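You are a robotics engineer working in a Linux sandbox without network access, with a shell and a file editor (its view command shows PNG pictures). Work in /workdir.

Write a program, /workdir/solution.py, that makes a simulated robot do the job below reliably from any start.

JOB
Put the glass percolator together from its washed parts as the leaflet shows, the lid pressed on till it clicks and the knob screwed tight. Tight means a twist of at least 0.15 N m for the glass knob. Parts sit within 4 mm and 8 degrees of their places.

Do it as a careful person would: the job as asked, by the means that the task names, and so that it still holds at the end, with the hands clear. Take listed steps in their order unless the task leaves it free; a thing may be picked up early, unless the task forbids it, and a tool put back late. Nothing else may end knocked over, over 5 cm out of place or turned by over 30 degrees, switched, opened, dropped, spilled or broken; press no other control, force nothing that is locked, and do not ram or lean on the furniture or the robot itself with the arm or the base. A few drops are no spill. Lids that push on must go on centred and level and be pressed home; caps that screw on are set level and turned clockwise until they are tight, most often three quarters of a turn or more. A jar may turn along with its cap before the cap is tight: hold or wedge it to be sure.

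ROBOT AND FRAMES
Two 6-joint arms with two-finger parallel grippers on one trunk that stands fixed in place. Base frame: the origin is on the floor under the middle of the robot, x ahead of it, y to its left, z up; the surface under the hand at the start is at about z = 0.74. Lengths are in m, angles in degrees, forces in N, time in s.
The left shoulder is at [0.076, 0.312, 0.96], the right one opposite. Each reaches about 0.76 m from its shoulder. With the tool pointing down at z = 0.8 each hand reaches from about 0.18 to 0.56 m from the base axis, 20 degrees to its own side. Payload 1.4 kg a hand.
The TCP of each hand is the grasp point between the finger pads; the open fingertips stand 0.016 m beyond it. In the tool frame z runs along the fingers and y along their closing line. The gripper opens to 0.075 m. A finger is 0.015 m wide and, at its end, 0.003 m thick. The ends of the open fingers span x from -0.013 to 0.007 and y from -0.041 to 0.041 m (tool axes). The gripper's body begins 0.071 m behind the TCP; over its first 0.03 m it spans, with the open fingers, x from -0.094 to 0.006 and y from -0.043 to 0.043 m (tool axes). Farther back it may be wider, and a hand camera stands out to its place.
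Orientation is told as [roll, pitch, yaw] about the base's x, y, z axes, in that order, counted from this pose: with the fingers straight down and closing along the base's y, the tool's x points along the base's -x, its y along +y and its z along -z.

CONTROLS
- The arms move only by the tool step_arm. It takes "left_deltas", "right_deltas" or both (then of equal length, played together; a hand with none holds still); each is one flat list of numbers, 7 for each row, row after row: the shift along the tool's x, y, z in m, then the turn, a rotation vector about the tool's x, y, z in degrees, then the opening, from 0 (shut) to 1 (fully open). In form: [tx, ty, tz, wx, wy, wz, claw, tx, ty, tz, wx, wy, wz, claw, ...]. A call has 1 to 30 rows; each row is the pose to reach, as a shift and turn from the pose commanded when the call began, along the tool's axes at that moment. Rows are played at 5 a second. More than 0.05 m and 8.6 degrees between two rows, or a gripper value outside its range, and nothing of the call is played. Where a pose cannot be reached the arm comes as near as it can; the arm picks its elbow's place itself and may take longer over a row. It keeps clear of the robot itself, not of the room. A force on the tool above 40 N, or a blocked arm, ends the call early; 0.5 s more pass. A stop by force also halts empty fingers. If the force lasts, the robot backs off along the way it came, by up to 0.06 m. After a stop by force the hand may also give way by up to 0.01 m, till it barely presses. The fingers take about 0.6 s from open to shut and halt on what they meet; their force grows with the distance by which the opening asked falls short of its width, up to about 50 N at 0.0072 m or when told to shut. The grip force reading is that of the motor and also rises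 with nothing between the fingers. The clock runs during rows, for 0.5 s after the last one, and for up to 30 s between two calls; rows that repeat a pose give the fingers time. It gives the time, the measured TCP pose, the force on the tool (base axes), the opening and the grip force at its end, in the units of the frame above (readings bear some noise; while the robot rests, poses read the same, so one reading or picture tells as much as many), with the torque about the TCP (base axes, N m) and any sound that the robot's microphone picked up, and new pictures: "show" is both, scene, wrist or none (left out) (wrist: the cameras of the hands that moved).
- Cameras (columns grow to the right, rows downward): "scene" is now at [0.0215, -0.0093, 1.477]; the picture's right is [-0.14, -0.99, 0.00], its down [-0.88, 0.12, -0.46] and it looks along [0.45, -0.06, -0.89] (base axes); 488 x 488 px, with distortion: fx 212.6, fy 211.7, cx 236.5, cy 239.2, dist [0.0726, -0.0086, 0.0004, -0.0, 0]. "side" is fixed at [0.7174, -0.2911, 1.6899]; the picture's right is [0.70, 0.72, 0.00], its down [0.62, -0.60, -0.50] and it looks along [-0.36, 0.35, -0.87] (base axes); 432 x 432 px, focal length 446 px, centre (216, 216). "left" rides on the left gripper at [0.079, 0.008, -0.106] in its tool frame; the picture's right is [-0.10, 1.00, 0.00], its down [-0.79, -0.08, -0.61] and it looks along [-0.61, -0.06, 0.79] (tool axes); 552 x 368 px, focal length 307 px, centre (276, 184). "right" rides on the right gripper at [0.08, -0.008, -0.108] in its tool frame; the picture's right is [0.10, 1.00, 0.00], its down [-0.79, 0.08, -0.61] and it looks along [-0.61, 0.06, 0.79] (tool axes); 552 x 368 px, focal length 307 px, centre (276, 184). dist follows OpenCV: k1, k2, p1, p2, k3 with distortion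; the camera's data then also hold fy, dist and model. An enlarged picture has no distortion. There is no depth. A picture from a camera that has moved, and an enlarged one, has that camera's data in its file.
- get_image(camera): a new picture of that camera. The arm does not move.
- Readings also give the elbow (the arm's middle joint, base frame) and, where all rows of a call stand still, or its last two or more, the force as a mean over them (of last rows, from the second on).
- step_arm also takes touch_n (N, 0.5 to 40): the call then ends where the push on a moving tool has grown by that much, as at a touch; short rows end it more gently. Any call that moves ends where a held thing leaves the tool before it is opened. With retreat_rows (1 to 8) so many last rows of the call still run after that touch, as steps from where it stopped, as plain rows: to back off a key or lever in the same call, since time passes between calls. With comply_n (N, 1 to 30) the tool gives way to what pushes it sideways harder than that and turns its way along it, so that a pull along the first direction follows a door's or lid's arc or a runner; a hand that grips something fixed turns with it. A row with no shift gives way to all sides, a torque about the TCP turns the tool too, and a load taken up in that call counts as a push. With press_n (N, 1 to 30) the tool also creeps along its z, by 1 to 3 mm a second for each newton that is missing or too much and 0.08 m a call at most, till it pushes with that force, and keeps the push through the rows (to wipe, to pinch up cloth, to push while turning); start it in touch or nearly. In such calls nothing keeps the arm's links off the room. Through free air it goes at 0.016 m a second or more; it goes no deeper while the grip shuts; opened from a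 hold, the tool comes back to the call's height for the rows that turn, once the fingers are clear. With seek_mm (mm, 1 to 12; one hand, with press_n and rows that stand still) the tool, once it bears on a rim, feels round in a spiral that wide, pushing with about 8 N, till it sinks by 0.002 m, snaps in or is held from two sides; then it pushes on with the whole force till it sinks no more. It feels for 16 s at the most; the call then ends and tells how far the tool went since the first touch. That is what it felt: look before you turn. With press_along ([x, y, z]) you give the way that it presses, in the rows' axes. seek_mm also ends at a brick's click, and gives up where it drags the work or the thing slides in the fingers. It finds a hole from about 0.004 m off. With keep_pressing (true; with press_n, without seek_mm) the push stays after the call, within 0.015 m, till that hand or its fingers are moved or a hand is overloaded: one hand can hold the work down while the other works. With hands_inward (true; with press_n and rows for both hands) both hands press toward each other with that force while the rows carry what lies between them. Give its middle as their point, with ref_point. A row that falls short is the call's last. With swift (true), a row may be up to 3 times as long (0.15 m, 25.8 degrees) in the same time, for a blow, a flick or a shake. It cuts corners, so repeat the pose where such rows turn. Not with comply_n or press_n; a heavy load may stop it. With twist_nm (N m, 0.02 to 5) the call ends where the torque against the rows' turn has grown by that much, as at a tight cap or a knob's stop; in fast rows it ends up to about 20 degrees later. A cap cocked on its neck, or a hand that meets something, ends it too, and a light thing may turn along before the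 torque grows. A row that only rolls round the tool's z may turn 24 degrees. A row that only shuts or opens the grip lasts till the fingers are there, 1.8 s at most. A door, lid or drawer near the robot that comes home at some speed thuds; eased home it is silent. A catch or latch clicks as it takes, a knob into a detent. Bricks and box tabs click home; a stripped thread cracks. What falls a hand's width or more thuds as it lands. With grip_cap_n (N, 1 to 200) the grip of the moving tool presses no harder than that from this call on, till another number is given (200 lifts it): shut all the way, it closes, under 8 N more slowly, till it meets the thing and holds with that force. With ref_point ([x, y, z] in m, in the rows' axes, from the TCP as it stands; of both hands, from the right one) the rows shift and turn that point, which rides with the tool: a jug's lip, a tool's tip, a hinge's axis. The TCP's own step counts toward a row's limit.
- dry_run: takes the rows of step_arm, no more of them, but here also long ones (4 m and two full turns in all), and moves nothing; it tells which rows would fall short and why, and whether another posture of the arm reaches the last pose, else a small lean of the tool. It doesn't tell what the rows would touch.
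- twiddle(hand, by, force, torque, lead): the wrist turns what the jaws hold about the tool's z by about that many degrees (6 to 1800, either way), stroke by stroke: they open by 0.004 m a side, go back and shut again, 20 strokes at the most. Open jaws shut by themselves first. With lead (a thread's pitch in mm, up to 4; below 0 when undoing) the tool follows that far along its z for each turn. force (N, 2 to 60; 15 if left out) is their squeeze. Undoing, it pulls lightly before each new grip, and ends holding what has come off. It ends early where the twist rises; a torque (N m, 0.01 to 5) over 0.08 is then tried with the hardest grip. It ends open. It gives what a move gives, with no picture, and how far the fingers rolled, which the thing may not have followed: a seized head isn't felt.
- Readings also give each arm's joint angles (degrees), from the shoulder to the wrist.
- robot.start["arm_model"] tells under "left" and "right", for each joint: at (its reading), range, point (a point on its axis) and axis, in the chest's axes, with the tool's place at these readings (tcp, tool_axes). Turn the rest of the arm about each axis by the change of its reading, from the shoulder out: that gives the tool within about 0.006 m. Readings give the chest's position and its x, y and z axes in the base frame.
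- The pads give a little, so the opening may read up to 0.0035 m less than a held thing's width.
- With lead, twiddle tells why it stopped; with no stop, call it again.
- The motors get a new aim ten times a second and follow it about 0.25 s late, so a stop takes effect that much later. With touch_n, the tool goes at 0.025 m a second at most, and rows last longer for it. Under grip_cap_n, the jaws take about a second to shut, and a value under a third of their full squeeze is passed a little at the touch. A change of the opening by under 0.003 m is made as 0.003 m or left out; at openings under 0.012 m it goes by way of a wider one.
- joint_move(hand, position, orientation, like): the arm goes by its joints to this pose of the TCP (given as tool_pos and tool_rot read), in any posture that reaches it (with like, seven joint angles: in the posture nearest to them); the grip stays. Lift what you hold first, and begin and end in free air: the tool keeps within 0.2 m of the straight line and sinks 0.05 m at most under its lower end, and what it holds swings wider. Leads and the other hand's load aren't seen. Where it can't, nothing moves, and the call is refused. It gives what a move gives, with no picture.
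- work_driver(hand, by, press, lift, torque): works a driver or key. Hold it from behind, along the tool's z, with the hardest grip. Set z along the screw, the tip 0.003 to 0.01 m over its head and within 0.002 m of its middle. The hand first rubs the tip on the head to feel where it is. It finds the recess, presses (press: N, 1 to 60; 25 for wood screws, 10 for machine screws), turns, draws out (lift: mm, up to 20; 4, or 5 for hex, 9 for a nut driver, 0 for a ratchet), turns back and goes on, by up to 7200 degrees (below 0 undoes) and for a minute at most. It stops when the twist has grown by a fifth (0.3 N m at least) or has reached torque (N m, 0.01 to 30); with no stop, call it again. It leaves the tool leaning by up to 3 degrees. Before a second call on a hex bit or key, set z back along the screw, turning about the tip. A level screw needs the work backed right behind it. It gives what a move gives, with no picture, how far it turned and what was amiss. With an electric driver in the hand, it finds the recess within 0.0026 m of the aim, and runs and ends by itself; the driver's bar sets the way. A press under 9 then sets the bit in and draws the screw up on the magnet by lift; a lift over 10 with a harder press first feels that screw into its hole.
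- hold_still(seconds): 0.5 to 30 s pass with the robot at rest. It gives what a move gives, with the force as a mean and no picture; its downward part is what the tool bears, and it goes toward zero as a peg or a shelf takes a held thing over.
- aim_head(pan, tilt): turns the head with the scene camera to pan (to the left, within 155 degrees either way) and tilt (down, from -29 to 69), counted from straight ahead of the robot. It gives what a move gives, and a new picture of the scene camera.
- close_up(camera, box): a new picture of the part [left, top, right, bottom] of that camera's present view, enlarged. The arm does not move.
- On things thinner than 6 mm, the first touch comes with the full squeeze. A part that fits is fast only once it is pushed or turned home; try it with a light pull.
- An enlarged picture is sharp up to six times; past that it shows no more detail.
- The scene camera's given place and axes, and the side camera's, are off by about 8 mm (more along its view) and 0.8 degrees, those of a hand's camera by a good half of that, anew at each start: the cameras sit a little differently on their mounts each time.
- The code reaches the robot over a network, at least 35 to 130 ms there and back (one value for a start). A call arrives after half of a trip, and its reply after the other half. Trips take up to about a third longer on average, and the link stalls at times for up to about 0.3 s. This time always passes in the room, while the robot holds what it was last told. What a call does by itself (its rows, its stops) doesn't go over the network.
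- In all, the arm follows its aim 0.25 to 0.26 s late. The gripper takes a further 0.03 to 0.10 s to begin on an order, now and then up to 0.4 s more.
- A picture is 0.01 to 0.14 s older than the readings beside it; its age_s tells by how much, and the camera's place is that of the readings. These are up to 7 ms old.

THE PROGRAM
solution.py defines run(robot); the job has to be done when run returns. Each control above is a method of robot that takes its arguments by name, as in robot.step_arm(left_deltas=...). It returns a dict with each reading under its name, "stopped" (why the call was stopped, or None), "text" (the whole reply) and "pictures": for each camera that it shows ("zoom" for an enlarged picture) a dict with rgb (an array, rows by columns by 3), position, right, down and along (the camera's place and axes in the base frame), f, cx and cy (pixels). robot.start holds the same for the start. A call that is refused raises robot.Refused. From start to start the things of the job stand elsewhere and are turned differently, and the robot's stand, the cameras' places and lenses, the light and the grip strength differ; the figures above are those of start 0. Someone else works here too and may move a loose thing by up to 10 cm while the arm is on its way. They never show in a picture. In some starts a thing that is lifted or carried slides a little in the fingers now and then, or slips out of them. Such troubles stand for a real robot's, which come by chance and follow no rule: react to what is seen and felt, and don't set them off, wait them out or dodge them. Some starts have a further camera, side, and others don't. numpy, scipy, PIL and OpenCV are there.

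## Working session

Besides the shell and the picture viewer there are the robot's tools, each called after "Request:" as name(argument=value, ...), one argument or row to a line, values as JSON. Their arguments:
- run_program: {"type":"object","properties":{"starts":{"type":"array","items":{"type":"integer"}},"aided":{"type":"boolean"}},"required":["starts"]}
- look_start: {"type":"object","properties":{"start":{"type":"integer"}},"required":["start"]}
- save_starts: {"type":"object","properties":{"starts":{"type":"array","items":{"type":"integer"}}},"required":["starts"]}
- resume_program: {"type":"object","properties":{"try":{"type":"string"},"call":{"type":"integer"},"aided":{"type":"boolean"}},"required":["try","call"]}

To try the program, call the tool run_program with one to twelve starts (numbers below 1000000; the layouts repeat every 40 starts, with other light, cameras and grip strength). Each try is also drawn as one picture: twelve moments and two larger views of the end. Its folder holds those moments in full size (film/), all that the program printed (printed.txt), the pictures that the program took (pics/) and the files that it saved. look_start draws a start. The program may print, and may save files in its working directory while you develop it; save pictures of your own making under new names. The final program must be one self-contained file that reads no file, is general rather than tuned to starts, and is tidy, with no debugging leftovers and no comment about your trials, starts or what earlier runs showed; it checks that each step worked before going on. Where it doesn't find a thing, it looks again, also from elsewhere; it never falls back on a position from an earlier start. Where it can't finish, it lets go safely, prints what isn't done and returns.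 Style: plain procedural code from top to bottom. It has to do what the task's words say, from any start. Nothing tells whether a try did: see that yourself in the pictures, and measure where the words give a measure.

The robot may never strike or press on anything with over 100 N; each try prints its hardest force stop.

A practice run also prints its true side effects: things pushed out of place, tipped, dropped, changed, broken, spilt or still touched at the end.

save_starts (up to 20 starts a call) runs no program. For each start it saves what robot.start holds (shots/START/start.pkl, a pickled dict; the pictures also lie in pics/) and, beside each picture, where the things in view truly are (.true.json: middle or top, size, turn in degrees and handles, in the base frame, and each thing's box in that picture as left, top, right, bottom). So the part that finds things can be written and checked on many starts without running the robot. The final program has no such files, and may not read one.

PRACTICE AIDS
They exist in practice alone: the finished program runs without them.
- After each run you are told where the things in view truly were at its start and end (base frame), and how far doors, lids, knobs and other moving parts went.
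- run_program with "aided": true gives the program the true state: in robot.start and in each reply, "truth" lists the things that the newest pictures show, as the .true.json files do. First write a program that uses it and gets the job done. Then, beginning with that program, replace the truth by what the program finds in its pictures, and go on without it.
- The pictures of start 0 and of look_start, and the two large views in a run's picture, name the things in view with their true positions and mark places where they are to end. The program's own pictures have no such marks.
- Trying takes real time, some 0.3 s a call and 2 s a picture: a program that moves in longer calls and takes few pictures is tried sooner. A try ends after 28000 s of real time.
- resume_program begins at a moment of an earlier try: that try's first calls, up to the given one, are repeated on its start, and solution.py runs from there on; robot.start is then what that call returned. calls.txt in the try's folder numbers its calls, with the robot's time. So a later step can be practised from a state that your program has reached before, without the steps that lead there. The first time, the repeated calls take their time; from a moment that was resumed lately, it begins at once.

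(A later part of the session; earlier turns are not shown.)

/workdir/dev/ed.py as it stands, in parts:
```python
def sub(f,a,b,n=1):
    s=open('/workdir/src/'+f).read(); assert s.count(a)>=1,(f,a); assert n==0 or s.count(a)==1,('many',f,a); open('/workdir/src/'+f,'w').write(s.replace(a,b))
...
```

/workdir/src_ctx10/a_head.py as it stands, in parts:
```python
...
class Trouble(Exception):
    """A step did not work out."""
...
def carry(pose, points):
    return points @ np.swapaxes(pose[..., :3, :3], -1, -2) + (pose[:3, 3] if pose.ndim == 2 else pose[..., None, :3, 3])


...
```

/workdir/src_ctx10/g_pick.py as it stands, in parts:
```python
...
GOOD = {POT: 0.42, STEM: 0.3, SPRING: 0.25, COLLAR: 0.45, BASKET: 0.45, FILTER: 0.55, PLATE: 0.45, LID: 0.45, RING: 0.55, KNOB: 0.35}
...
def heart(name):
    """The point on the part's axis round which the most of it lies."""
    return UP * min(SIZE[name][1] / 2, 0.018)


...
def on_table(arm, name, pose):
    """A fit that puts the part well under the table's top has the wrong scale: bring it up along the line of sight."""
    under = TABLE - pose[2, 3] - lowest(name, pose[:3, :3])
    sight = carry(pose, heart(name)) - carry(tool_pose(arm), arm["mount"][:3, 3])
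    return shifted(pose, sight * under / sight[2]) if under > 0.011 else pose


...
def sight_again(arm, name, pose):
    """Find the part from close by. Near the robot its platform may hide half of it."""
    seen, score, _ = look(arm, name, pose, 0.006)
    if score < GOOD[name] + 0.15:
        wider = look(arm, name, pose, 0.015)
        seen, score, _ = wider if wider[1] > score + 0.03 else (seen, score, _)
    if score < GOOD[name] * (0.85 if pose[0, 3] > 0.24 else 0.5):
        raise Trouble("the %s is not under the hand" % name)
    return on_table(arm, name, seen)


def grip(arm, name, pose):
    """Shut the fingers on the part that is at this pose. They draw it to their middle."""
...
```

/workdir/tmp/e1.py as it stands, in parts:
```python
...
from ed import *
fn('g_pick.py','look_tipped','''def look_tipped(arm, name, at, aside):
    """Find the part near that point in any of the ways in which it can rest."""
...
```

```bash
cd /workdir; python3 - <<'E'
import sys; sys.path.insert(0,'dev')
from ed import *
sub('g_pick.py','''        raise Trouble("the %s is not under the hand" % name)
    return on_table(arm, name, seen)
''','''        raise Trouble("the %s is not under the hand" % name)
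    # A weak fit that is far off is worth less than what was seen before.
    far = np.linalg.norm(carry(seen - pose, heart(name))) > 0.007
    return pose if far and score < GOOD[name] else on_table(arm, name, seen)
''')
E
awk '/^ *(20[0-9]|2[1-6][0-9]) /{p=1} /^ *27[0-9] /{p=0} p' runs/055_start48/log.txt | cut -c1-200 | head -70; grep MOVED runs/05[05]*/log.txt | cut -c1-200
```

```text
  202 entered basket ok=1.0 true-pot [-0.74 -0.09] z 141 tilt 1 | bel [ -1.24   0.18 142.04] F [ 1.  0. -1.]
  204 lowered basket  true-pot [-0.74 -1.09] z 92 tilt 0 | bel [-0.65 -0.02 91.74] F [-0. -0. -2.]
  207 released basket  true-pot [-0.74 -1.09] z 89 tilt 0 F [ 0.  0. -0.]
   look percolator pot s0.56 d [ 0.64 -1.07  0.23] tilt [-0.27  0.02]
   stacked pump stem s0.52 top [ -1.13  -0.18 146.06] z 4.1 tilt [0.29 0.33]
   stacked coffee basket s0.76 top [ -1.15   0.07 124.87] z 88.9 tilt [0.1 0.1]
PRINT 210 fitted: the coffee basket
STATE 210 mesh filter
  210 route filter cost=8.86 left=1.0 yaw=-68.32 pitch=-22.0 goal=0.0
   look mesh filter s0.95 d [ 2.25 -3.65  1.  ] tilt [ 0.13 -0.28]
   look mesh filter s0.84 d [-2.45 -0.82  1.99] tilt [-0.09 -0.25]
   look mesh filter s0.81 d [-0.35 -0.22 -0.03] tilt [-0.11 -0.25]
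   look mesh filter s0.75 d [-0.09 -0.13  0.1 ] tilt [-0.13 -0.46]
  MOVED 230 percolator pot [0.356, -0.108, 0.806] [0.365, -0.12, 0.806] 131.0 140.0 0
  230 picked filter grasp=[ 2.27 -0.1  21.54] open=20.2 pitch=-22.22 roll=-0.13 true-pot [-93.04 -21.42] z 44 tilt 0 | bel [-83.26 -33.44  45.95] F [-0. -0. -1.]
   look mesh filter s0.73 d [-0.08  0.1   0.08] tilt [0.09 0.44]
   look percolator pot s0.57 d [  9.97 -11.31   0.81] tilt [ 0.03 -0.02]
   stacked pump stem s0.41 top [ -1.09  -0.37 146.07] z 4.1 tilt [0.15 0.33]
   look mesh filter s0.79 d [ 0.06 -0.06 -0.09] tilt [-0.1  -0.64]
   look mesh filter s0.74 d [-0.04  0.06  0.12] tilt [-0.23 -0.76]
   look percolator pot s0.62 d [0.5  0.31 0.65] tilt [-0.06  0.08]
  239 line filter step=[-0.12  0.3  -0.32] miss=1.36 q=[53.63 50.86 51.5  55.62 88.89 -0.5 ]
   look mesh filter s0.77 d [-0.01 -0.01 -0.01] tilt [-0.33 -0.54]
   look percolator pot s0.61 d [-1.35 -1.22 -0.1 ] tilt [-0.08  0.06]
  245 line filter step=[ 0.18  0.28 -0.11] miss=1.37 q=[53.52 50.85 51.58 55.31 88.89 -0.5 ]
   look mesh filter s0.76 d [ 0.01 -0.03 -0.02] tilt [-0.34 -0.57]
   look percolator pot s0.60 d [ 0.16  0.29 -0.3 ] tilt [-0.03  0.01]
  250 line filter step=[-0.01  0.21 -0.07] miss=0.29 q=[53.68 50.89 51.7  55.2  88.91 -0.5 ]
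   look mesh filter s0.74 d [-0.02  0.06  0.03] tilt [-0.16 -0.71]
   look percolator pot s0.61 d [0.73 0.05 0.63] tilt [-0.03  0.14]
  254 line filter step=[-0.01  0.29 -0.46] miss=1.98 q=[53.59 50.78 51.65 55.56 88.8  -0.5 ]
   look mesh filter s0.75 d [-0.01 -0.03  0.  ] tilt [-0.42 -0.43]
   look percolator pot s0.60 d [-0.86 -0.18 -0.59] tilt [-0.02  0.03]
  259 line filter step=[0.14 0.3  0.01] miss=1.01 q=[53.55 50.8  51.71 55.11 88.88 -0.5 ]
   look mesh filter s0.73 d [-0.    0.07  0.04] tilt [-0.18 -1.01]
   look percolator pot s0.61 d [ 0.19 -0.16  0.13] tilt [-0.04  0.03]
runs/055_start48/log.txt:  MOVED 26 percolator pot [0.405, -0.186, 0.806] [0.356, -0.108, 0.806] 128.0 131.0 0
runs/055_start48/log.txt:  MOVED 230 percolator pot [0.356, -0.108, 0.806] [0.365, -0.12, 0.806] 131.0 140.0 0
runs/055_start59/log.txt:  MOVED 743 percolator pot [0.448, -0.002, 0.806] [0.429, 0.015, 0.806] -134.0 162.0 0
runs/055_start62/log.txt:  MOVED 478 draining board [0.194, 0.145, 0.75] [0.187, 0.158, 0.75] -92.0 -90.0 0
```

```bash
cd /workdir; cat src/d_vision.py src/e_eye.py
```

```text
# ---------------------------------------------------------------- edge models in pictures

def prepare(shot, camera=None):
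    """A picture with its gradients. The camera's frame is the picture's own unless one is given."""
    rgb = shot["rgb"].astype(np.float32)
    red, green, blue = np.moveaxis(rgb, 2, 0)
    lab = cv2.GaussianBlur(np.dstack([rgb.mean(2), (red - blue) * 0.6, (red + blue - 2 * green) * 0.35]), (0, 0), 0.8)
    gx, gy = cv2.Sobel(lab, -1, 1, 0, scale=0.125), cv2.Sobel(lab, -1, 0, 1, scale=0.125)
    return {"rgb": shot["rgb"], "lab": lab, "gx": gx, "gy": gy, "free": np.ones(lab.shape[:2], bool),
            "grain": float(np.median(np.sqrt((gx[::3, ::3] ** 2 + gy[::3, ::3] ** 2).sum(2)))),
            "camera": camera_of(shot) if camera is None else camera,
            "f": shot["f"], "centre": np.array([shot["cx"], shot["cy"]]) - 0.5}


def camera_of(shot):
    return frame(Rotation.from_matrix(np.c_[shot["right"], shot["down"], shot["along"]]).as_matrix(), shot["position"])


def project(pic, points):
    x = (points - pic["camera"][:3, 3]) @ pic["camera"][:3, :3]
    return pic["centre"] + pic["f"] * x[..., :2] / np.maximum(x[..., 2:], 1e-3), x[..., 2]


def ray(pic, uv):
    x = (np.asarray(uv, float) - pic["centre"]) / pic["f"]
    return np.concatenate([x, np.ones_like(x[..., :1])], -1) @ pic["camera"][:3, :3].T


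def onto_plane(pic, uv, z):
    eye, way = pic["camera"][:3, 3], ray(pic, uv)
    return eye + way * (z - eye[2]) / np.minimum(way[..., 2:], -1e-3)


def edge_offsets(pic, uv, normal, reach):
    """For each point the offset along its normal to the best edge nearby, and that edge's strength (0 to 1)."""
    s = np.arange(-np.ceil(reach) - 1, np.ceil(reach) + 1.01, 0.5 if reach < 8 else 1.0)
    tangent = np.c_[-normal[:, 1], normal[:, 0]]
    across, sideways = 0, 0
    for shift in (-1.5, 0, 1.5):
        xy = ((uv + shift * tangent)[:, None] + s[:, None] * normal[:, None]).astype(np.float32)
        gx, gy = (cv2.remap(pic[k], xy, None, cv2.INTER_LINEAR) for k in ("gx", "gy"))
        across = across + (gx * normal[:, :1, None] + gy * normal[:, 1:, None]) / 3
        sideways = sideways + (gx * tangent[:, :1, None] + gy * tangent[:, 1:, None]) / 3
    g = np.linalg.norm(across, axis=2)
    clean = np.maximum(g ** 2 - 6 * (sideways ** 2).sum(2), 0)
    strength = (clean / (g ** 2 + (1.5 * pic["grain"] + 0.8) ** 2))[:, 1:-1]
    peak = (g[:, 1:-1] >= g[:, :-2]) & (g[:, 1:-1] > g[:, 2:])
    merit = peak * strength * g[:, 1:-1] ** 0.3 * np.exp(-(s[1:-1] / reach) ** 2 * 1.5)
    k, i = merit.argmax(1), np.arange(len(uv))
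    a, b, c = g[i, k], g[i, k + 1], g[i, k + 2]
    fine = np.clip(0.5 * (a - c) / np.minimum(a - 2 * b + c, -1e-6), -0.5, 0.5)
    return s[k + 1] + fine * (s[1] - s[0]), np.where(merit[i, k] > 0, strength[i, k], 0)


NEAR, FAR = 1, -1


def circle(r, z, half=0, bulge=0.0):
    """A round edge, or its near or far half. With a bulge it is the outline of a rounded edge of that radius
    round this circle: the outer outline, or below zero the inner one."""
    a = np.linspace(0, 2 * np.pi, 8 * int(4.5 + r / 5), endpoint=False)
    return np.column_stack(np.broadcast_arrays(r * np.cos(a), r * np.sin(a), z, -np.sin(a), np.cos(a), 0, bulge, half))


def flanks(r, low, high):
    """The two outlines of a cylinder."""
    z = np.linspace(low, high, 7 + 2 * int((high - low) / 8))[1:-1]
    return np.vstack([np.column_stack(np.broadcast_arrays(0, 0, z, 0, 0, 1, side, 0)) for side in (r, -r)])


def wire(points, radius):
    """The two outlines of a bent wire."""
    along = unit(np.gradient(points, axis=0))
    return np.vstack([np.column_stack([points, along, np.full(len(points), side), np.zeros(len(points))])
                      for side in (radius, -radius)])


def coil(r, turns, heights, radius):
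    t = np.linspace(turns[0], turns[-1], 180)
    return wire(np.c_[r * np.cos(2 * np.pi * t), r * np.sin(2 * np.pi * t), np.interp(t, turns, heights)], radius)


def model(profile, *edges):
    """Edges, and the profile (r, z, r, z, ...) of a solid of revolution just inside them that hides what is behind."""
    e = np.vstack(edges)
    return {"at": e[:, :3] / 1000, "along": e[:, 3:6], "bulge": e[:, 6] / 1000, "half": e[:, 7],
            "profile": np.reshape(profile, (-1, 2)) / 1000}


MODELS = {
    POT: model([45.6, 106, 45.6, 116], circle(44.61, 132), circle(41.89, 131.2), circle(45.83, 117.9, NEAR),
               circle(45.83, 104.6, NEAR), circle(44.11, 117.7, FAR), circle(44.11, 103.7, FAR), flanks(44.96, 8, 100)),
    STEM: model([0, 0.3, 27.5, 0.3, 27.5, 3.6, 7, 13, 3.6, 13, 3.6, 55.6, 7.2, 55.6, 7.2, 57, 3.6, 57, 3.6, 140.2, 2, 141.9, 0, 141.9],
                circle(27.9, 3.9, FAR), circle(27.9, 4.25, NEAR), flanks(3.88, 16, 54), flanks(3.88, 60, 139),
                circle(3.88, 140.45), circle(2.19, 142.1), circle(7.52, 57.3)),
    SPRING: model([], coil(5.82, [0, 0.72, 5.3, 6.02], [0.8, 0.85, 17.35, 17.4], 0.63)),
    COLLAR: model([4.8, 0.3, 9.3, 0.3, 9.3, 8.6, 5.6, 8.6, 4.8, 0.3], circle(8.86, 8.11, FAR, 1.02), circle(8.86, 1.02, NEAR, 1.02),
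                  flanks(9.88, 1, 8), circle(5.43, 9.1, NEAR), circle(4.58, 7.98, FAR), circle(9.9, 8.4, NEAR)),
    BASKET: model([5, 0.3, 29, 0.3, 29.5, 2, 29.5, 35.6, 28.2, 35.6, 28.2, 2, 5.9, 2, 5.9, 35.5, 5, 35.5, 5, 0.3],
                  circle(29.93, 35.9), circle(27.86, 35.9), circle(28.55, 1.38, NEAR, 1.38), flanks(29.93, 2, 34),
                  circle(6.18, 35.85), circle(4.52, 35.85), flanks(6.18, 10, 34)),
    FILTER: model([7.5, 0.3, 26, 0.3, 26, 1.2, 10, 1.2, 10, 18.6, 7.5, 18.6, 7.5, 0.3],
                  circle(26.4, 1.57, FAR), circle(26.4, 1.39, NEAR), circle(9.65, 18.6, FAR, 0.71), flanks(10.36, 3, 19),
                  circle(7.03, 19.72, NEAR), circle(7.1, 19.52, FAR), circle(10.36, 1.84, NEAR)),
    PLATE: model([5, 0.3, 29, 0.3, 29, 1.5, 8.4, 1.5, 8.4, 13.5, 7.5, 14.5, 5, 14.5, 5, 0.3],
                 circle(29.47, 1.83), circle(6.87, 13.5, FAR, 1.96), flanks(8.83, 3, 14), circle(4.55, 14.9),
                 circle(8.17, 15, NEAR), circle(8.83, 1.83, NEAR)),
    LID: model([40, 0.3, 40, 7.3, 45.5, 7.3, 45.5, 9.6, 19, 17.9, 13.7, 17.9, 13.7, 31.5, 12.2, 31.5, 12.2, 15],
               circle(45.86, 9.87), circle(45.86, 7.02, NEAR), circle(14, 31.86), circle(11.85, 31.86),
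               flanks(14, 20, 31), circle(14, 18.17, NEAR)),
    RING: model([16.1, 0.6, 19.4, 0.6, 19.4, 2.7, 16.1, 2.7, 16.1, 0.6], circle(19.05, 2.49, FAR, 0.85),
                circle(19.05, 0.85, NEAR, 0.85), circle(16.36, 2.54, NEAR, -0.8), circle(16.36, 0.8, FAR, -0.8)),
    KNOB: model([0, 0.3, 18.6, 0.3, 18.6, 17.4, 16.8, 22.7, 10, 27.6, 0, 27.6], circle(19.02, 17.62), circle(17.07, 22.98),
                circle(9.97, 28.03), circle(18.72, 0.3, NEAR, 0.3), flanks(19.02, 1, 17)),
}


def behind_solid(profile, points, eye):
    """Which points a solid of revolution hides from the eye (all in the solid's frame)."""
    way = unit(eye - points)
    rise = np.where(np.abs(way[:, 2:]) < 1e-4, 1e-4, way[:, 2:])
    r0, z0 = profile[:-1].T
    dr, dz = np.diff(profile, axis=0).T
    t0, dt = (z0 - points[:, 2:]) / rise, dz / rise
    ax, ay = points[:, :1] + way[:, :1] * t0, points[:, 1:2] + way[:, 1:2] * t0
    bx, by = way[:, :1] * dt, way[:, 1:2] * dt
    a, b, c = bx * bx + by * by - dr * dr, ax * bx + ay * by - r0 * dr, ax * ax + ay * ay - r0 * r0
    root = b * b - a * c
    out = np.zeros(len(points), bool)
    for sign in (-1, 1):
        s = (-b + sign * np.sqrt(np.maximum(root, 0))) / np.where(a == 0, 1e-18, a)
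        out |= ((root > 1e-9 * b * b) & (s >= 0) & (s <= 1) & (t0 + s * dt > 0.0005)).any(1)
    return out


def behind_hull(planes, points, eye, margin=0.0004):
    """Which points a convex body, given by its planes, hides from the eye."""
    here, there = points @ planes[:, :3].T + planes[:, 3] - margin, planes[:, :3] @ eye + planes[:, 3] - margin
    cut = here / np.where(here == there, 1e-12, here - there)
    enter = np.where(here > 0, np.where(there > 0, np.inf, cut), 0).max(1)
    return enter < np.where((there > 0) & (here <= 0), cut, 1).min(1)


def outline(m, pose, pic):
    """The model's edge points in the base frame, their pixels, their normals there, and which can be seen."""
    camera = pic["camera"][:3, 3]
    eye = (camera - pose[:3, 3]) @ pose[:3, :3]
    t, bulge = m["along"], m["bulge"][:, None]
    v = eye - m["at"]
    v = v - t * (v * t).sum(1, keepdims=True)
    lean = np.minimum(np.abs(bulge) / np.linalg.norm(v, axis=1, keepdims=True), 1)
    local = m["at"] + bulge * np.sqrt(1 - lean ** 2) * np.cross(t, unit(v)) + np.abs(bulge) * lean * unit(v)
    points = carry(pose, local)
    uv, depth = project(pic, points)
    d = unit(project(pic, points + 1e-5 * t @ pose[:3, :3].T)[0] - uv + 1e-12)
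    seen = (depth > 0.02) & (m["half"] * ((eye - m["at"]) * m["at"])[:, :2].sum(1) >= 0)
    seen &= ~behind_solid(m["profile"], local, eye)
    if not len(m["profile"]):
        # A bare wire: its nearer runs hide the farther ones.
        spine, near = project(pic, carry(pose, m["at"][:len(uv) // 2]))
        width = 1.25 * m["bulge"][0] * pic["f"] / near
        seen &= ~((((uv[:, None] - spine) ** 2).sum(2) < width ** 2) & (near < depth[:, None] - 0.0008)).any(1)
    return points, uv, np.c_[d[:, 1], -d[:, 0]], seen


def in_view(pic, points, uv):
    """Which points lie in the picture and behind nothing that is known to be in the way."""
    camera = pic["camera"][:3, 3]
    seen = (uv > 2).all(1) & (uv < np.array(pic["free"].shape[::-1]) - 3).all(1)
    for planes in pic.get("hulls", ()):
        seen &= ~behind_hull(planes, points, camera)
    for profile, pose in pic.get("solids", ()):
        back = np.linalg.inv(pose)
        seen &= ~behind_solid(profile, carry(back, points), carry(back, camera))
    return seen


def fit(m, pose, pics, slack=(0.02, 0.02, 0.02, 6, 6, 0.01), prior=None, reaches=(6, 5, 4, 3, 2.5, 2, 2)):
    """Pull the model's pose onto the edges in the pictures. Slack is how far it may stray from the prior along the
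    base's axes and about its own. Gives the pose, the share of its edges that was found, and the covariance."""
    prior = pose if prior is None else prior
    stiff = np.diag(1 / np.square(np.r_[slack[:3], np.radians(slack[3:])]))
    stiff[3:, 3:] = prior[:3, :3] @ stiff[3:, 3:] @ prior[:3, :3].T
    score, info = 0.0, stiff
    for reach in reaches:
        rows, offsets, strengths, total = [], [], [], 0
        for pic in pics:
            points, uv, normal, seen = outline(m, pose, pic)
            total += seen.sum()
            seen &= in_view(pic, points, uv)
            if seen.sum() < 8:
                continue
            points, uv, normal = points[seen], uv[seen], normal[seen]
            offset, strength = edge_offsets(pic, uv, normal, reach)
            pull = np.c_[pic["f"] * normal, -((uv - pic["centre"]) * normal).sum(1)] @ pic["camera"][:3, :3].T
            pull /= project(pic, points)[1][:, None]
            rows.append(np.c_[pull, np.cross(points - pose[:3, 3], pull)])
            offsets.append(offset)
            strengths.append(strength)
        if not rows:
            return pose, 0.0, np.linalg.inv(stiff)
        rows, offsets, strengths = np.vstack(rows), np.concatenate(offsets), np.concatenate(strengths)
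        off = np.r_[pose[:3, 3] - prior[:3, 3], turn_of(pose[:3, :3] @ prior[:3, :3].T)]
        step = np.zeros(6)
        for width in np.geomspace(reach * 0.6, 0.45 + 0.1 * reach, 5):
            weight = 0.5 * strengths / (1 + ((offsets - rows @ step) / width) ** 2) ** 2
            info = rows.T @ (rows * weight[:, None]) + stiff
            step = np.linalg.solve(info, rows.T @ (weight * offsets) - stiff @ off)
        score = np.sum(strengths / (1 + (offsets - rows @ step) ** 4)) / max(len(rows), 0.3 * total)
        pose = frame(turn(step[3:]) @ pose[:3, :3], pose[:3, 3] + step[:3])
    return pose, score, np.linalg.inv(info)


def polish(m, found, pics, slack, prior):
    """Fit again from poses that look much alike, to get out of a fit to the wrong one of two close edges."""
    pivot = m["at"].mean(0)
    radius = np.linalg.norm(m["at"] - pivot, axis=1).mean()
    for _ in range(3):
        pose = found[0]
        middle = carry(pose, pivot)
        sight = middle - pics[0]["camera"][:3, 3]
        pixel = np.linalg.norm(sight) / pics[0]["f"]
        across = unit(np.cross(sight, pose[:3, 2]))
        guesses = []
        for sign in (-1, 1):
            rot = turn(across * sign * min(4 * pixel / radius, np.radians(slack[3])))
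            guesses += [frame(rot @ pose[:3, :3], middle + rot @ (pose[:3, 3] - middle)),
                        shifted(pose, sight * sign * 3 * pixel / radius), shifted(pose, pose[:3, 2] * sign * 5 * pixel)]
        best = max((fit(m, guess, pics, slack, prior, (4, 3, 2, 2)) for guess in guesses), key=lambda x: x[1])
        if best[1] < found[1] + 0.02:
            break
        found = best
    return found


def edge_field(pic, blur):
    """How strong the edges are, by doubled direction, as two channels."""
    if ("field", blur) not in pic:
        gx, gy = pic["gx"], pic["gy"]
        xx, yy, xy = ((a * b).sum(2) for a, b in ((gx, gx), (gy, gy), (gx, gy)))
        field = np.dstack([xx - yy, 2 * xy]) / (xx + yy + (2 * pic["grain"] + 1) ** 2)[..., None]
        pic["field", blur] = cv2.GaussianBlur(field * pic["free"][..., None], (0, 0), blur)
    return pic["field", blur]


def slide(m, pose, pic, window, blur=1.6, count=3):
    """Slide the model's outline over the picture by up to so many pixels: the best shifts, with their scores."""
    _, uv, normal, seen = outline(m, pose, pic)
    seen &= (uv > -window).all(1) & (uv < np.array(pic["free"].shape[::-1]) + window).all(1)
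    if seen.sum() < 8:
        return []
    uv, normal = np.rint(uv[seen]).astype(int), normal[seen]
    low, high = uv.min(0), uv.max(0)
    stamp = np.zeros((high[1] - low[1] + 1, high[0] - low[0] + 1, 2), np.float32)
    np.add.at(stamp, (uv[:, 1] - low[1], uv[:, 0] - low[0]), np.c_[normal[:, 0] ** 2 - normal[:, 1] ** 2, 2 * normal.prod(1)])
    shift = np.float32([[1, 0, window - low[0]], [0, 1, window - low[1]]])
    size = stamp.shape[1] + 2 * window, stamp.shape[0] + 2 * window
    area = cv2.warpAffine(edge_field(pic, blur), shift, size, flags=cv2.INTER_NEAREST)
    match = cv2.matchTemplate(area, stamp, cv2.TM_CCORR) / len(uv)
    v, u = np.nonzero(match >= cv2.dilate(match, np.ones((7, 7))))
    return [(match[v[k], u[k]], np.array([u[k], v[k]]) - window) for k in np.argsort(-match[v, u])[:count]]


def locate(m, poses, pic, aside=0.03, deep=0.02, tries=4, tilt=6.0, spin=0.01):
    """Search across and along the line of sight round each of the expected poses, then fit the best finds."""
    eye, found = pic["camera"][:3, 3], []
    for pose in poses:
        middle = carry(pose, m["at"].mean(0))
        z = project(pic, middle)[1]
        size = np.ptp(m["at"], axis=0).max() * pic["f"] / z
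        for dz in np.linspace(-deep, deep, 1 + 2 * int(deep / z * size / 7 + 0.6)) if deep / z * size > 2.8 else [0]:
            guess = shifted(pose, (middle - eye) * dz / z)
            for score, shift in slide(m, guess, pic, int(np.clip(aside * pic["f"] / z, 2, 250))):
                found.append((score, shifted(guess, pic["camera"][:3, :2] @ shift * (z + dz) / pic["f"])))
    found.sort(key=lambda x: -x[0])
    slack = (0.01, 0.01, 0.01, tilt, tilt, spin)
    fits = [(fit(m, guess, [pic], slack), guess) for _, guess in found[:tries]]
    best, guess = max(fits, key=lambda x: x[0][1], default=((poses[0], 0.0, None), None))
    if best[1] < 0.15:
        return best
    return polish(m, best, [pic], slack, frame(swing(best[0][:3, 2], guess[:3, 2]) @ best[0][:3, :3], best[0][:3, 3]))


# One finger's corners (x, distance from its pad, z in mm): its outline as its camera sees it, and its two bodies.
FINGER_OUTLINE = np.array([[-45.5, 1.64, -29.1], [-9.2, -0.22, 13.06], [4.39, 0.18, 15.85], [4.39, 2.85, 15.04],
                           [4.64, 7.59, -12.16], [4.88, 24.15, -52.24]])
FINGER_WAIST = [[4.6, 0.5, -12.2], [4.6, 7.6, -12.2], [-31, 0.9, -12.2], [-31, 7.6, -12.2]]
FINGER_BODIES = (FINGER_WAIST + [[4.4, 0, 15.9], [4.4, 2.9, 15.1], [-10, 0, 14], [-10, 2.9, 14]],
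                 FINGER_WAIST + [[5, 3, -64], [5, 25, -52], [6, 25, -64], [-73, 2.5, -64], [-73, 25, -64]])
RAILS = [[x, y, z] for x in (-94, 7) for y in (-62, 62) for z in (-62.5, -90)]


def both_fingers(corners, gap):
    return [(np.array(corners) + [0, gap * 500, 0]) * [1, side, 1] for side in (1, -1)]


def hand_bodies(gap):
    """The corners of the convex bodies that make up the hand, in the tool's frame."""
    return [np.array(corners) / 1000 for corners in [RAILS] + [f for body in FINGER_BODIES for f in both_fingers(body, gap)]]


def hand_picture(shot, arm):
    """A hand camera's picture, with the hand's own shape and the robot's platform marked as being in the way."""
    pic = prepare(shot, tool_pose(arm) @ arm["mount"])
    bodies = [carry(tool_pose(arm), corners) for corners in hand_bodies(arm["opening"])]
    pic["hulls"] = [ConvexHull(corners).equations for corners in bodies + [carry(arm["drift"], box_corners(PLATFORM))]]
    covered = np.zeros(pic["free"].shape, np.uint8)
    for corners in bodies:
        cv2.fillConvexPoly(covered, cv2.convexHull(np.rint(project(pic, corners)[0]).astype(np.int32)), 1)
    pic["free"] = cv2.dilate(covered, np.ones((7, 7))) == 0
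    return pic


# ---------------------------------------------------------------- seeing with the hands

def snap(arm, points, margin):
    """An enlarged picture from the hand's camera that takes in these points and so much round them."""
    lens, size, tool = arm["lens"], arm["lens"]["size"], tool_pose(arm)
    uv, depth = project(dict(lens, camera=tool @ arm["mount"]), points)
    pad = margin * lens["f"] / max(depth.min(), 0.05)
    low, high = np.clip(uv.min(0) - pad, 0, size), np.clip(uv.max(0) + pad, 0, size)
    half = size * np.clip(((high - low) / size).max(), 0.17, 0.99) / 2
    middle = np.clip((low + high) / 2, half, size - half)
    reply = arm["robot"].close_up(camera=arm["hand"], box=np.r_[middle - half, middle + half].tolist())
    return hand_picture(reply["pictures"]["zoom"], arm)


def finger_model(gap):
    edges = []
    for corners in both_fingers(FINGER_OUTLINE, gap):
        for a, b in zip(corners, corners[1:]):
            points = np.linspace(a, b, int(np.linalg.norm(b - a) ** 0.7) + 3)[1:-1]
            edges.append(np.c_[points, np.tile(np.r_[unit(b - a), 0, 0], (len(points), 1))])
    return model([0, 0, 0, 0], *edges)


def find_mount(arm):
    """Find where the camera truly sits on the hand from the outlines of the fingers. Gives how well they fit."""
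    mounts = []
    for gap in (0.025, 0.06):
        set_gap(arm, gap)
        fingers, tool = finger_model(arm["opening"]), tool_pose(arm)
        pic = snap(arm, carry(tool, fingers["at"]), 0.01)
        pic["hulls"], pic["free"][:] = (), True
        pose = locate(fingers, [tool], pic, 0.012, 0.01, 8, tilt=0.4)[0]
        pose, score, _ = fit(fingers, pose, [pic], (0.004, 0.004, 0.004, 0.3, 0.3, 0.3), tool, (3, 2, 2))
        mounts.append((score, np.linalg.inv(pose) @ pic["camera"]))
    score, mount = max(mounts, key=lambda x: x[0])
    if score > 0.4:
        arm["mount"] = mount
    return score


def error_effect(arm, q, at):
    """How each of the arm's errors shifts a point that rides with the tool (mm) and tilts it (degrees)."""
    _, axes, points = forward(arm, q)
    effect = jacobian(np.vstack([axes, np.eye(3)[:2]]), np.vstack([points, arm["base"], arm["base"]]), at)
    return np.c_[np.vstack([1000 * effect[:3], np.degrees(effect[3:5])]), np.eye(5, 3)]


def believe(arm, error, doubt):
    rot = turn(np.radians(np.r_[error[6:8], 0]))
    arm["error"], arm["doubt"] = error, doubt
    arm["drift"] = frame(rot, arm["base"] - rot @ arm["base"] + error[8:] / 1000)


def correct(arm, effect, miss, noise):
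    """One step of a Kalman filter on the arm's errors. A miss that is far too large is left out."""
    spread = effect @ arm["doubt"] @ effect.T + noise
    use = np.abs(miss) < 3.5 * np.sqrt(np.diag(spread))
    use[:2] = use[:2].all()
    gain = arm["doubt"] @ effect[use].T @ np.linalg.inv(spread[use][:, use])
    believe(arm, arm["error"] + gain @ miss[use], arm["doubt"] - gain @ effect[use] @ arm["doubt"])


def ready_arm(arm):
    """What is known before the arm has seen anything: it sags, and its hand is turned more than it is shifted."""
    shot = arm["robot"].start["pictures"][arm["hand"]]
    arm["lens"] = {"f": shot["f"], "centre": np.array([shot["cx"], shot["cy"]]), "size": np.array(shot["rgb"].shape[1::-1], float)}
    arm["mount"] = np.linalg.inv(tool_pose(arm)) @ camera_of(shot)
    arm["error"][7] = -1.0
    arm["doubt"] = np.diag(np.square([0.7, 0.3, 0.3, 2.0, 1.3, 2.0, 0.25, 0.5, 25, 25, 15]))
    at = np.r_[arm["base"][:2] * 0.7 + [0.36, 0], 0.8]
    effect = error_effect(arm, inverse(arm, frame(attitude(0, -20), at))[0], at)[:3]
    correct(arm, effect, [0, 0, -3.7] - effect @ arm["error"], np.diag(np.square([16, 16, 4])))
    arm["at first"] = arm["error"], arm["doubt"]


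def distrust(arm):
    """A thing is not where the hand looked. It may have been moved, or so may one that the arm has learnt from."""
    error, doubt = arm["at first"]
    believe(arm, (arm["error"] + error) / 2, doubt)


def unsure(arm, at):
    """How far aside from a known point of the table the hand may truly be."""
    effect = error_effect(arm, joints(arm), at)[:2]
    return 0.012 + 2.3 * np.sqrt(np.linalg.eigvalsh(effect @ arm["doubt"] @ effect.T).max()) / 1000


def learn(arm, seen, cov, known, within=3):
    """Correct the arm's errors by a thing that is known to stand upright there, within so many mm.
    Gives its pose as seen after that."""
    in_tool = np.linalg.inv(tool_pose(arm)) @ seen
    miss = np.r_[1000 * (known - seen[:3, 3]), np.degrees(np.cross(seen[:3, 2], UP)[:2])]
    scale = np.r_[1000, 1000, 1000, np.degrees([1, 1])]
    noise = 4 * cov[:5, :5] * np.outer(scale, scale) + np.diag(np.square([within, within, 0.8, 0.35, 0.35]))
    arm["doubt"] = arm["doubt"] + np.diag(np.square([0, 0, 0, 0.08, 0.08, 0.08, 0, 0, 0.4, 0.4, 0.2]))
    correct(arm, error_effect(arm, joints(arm), seen[:3, 3]), miss, noise)
    return tool_pose(arm) @ in_tool
```

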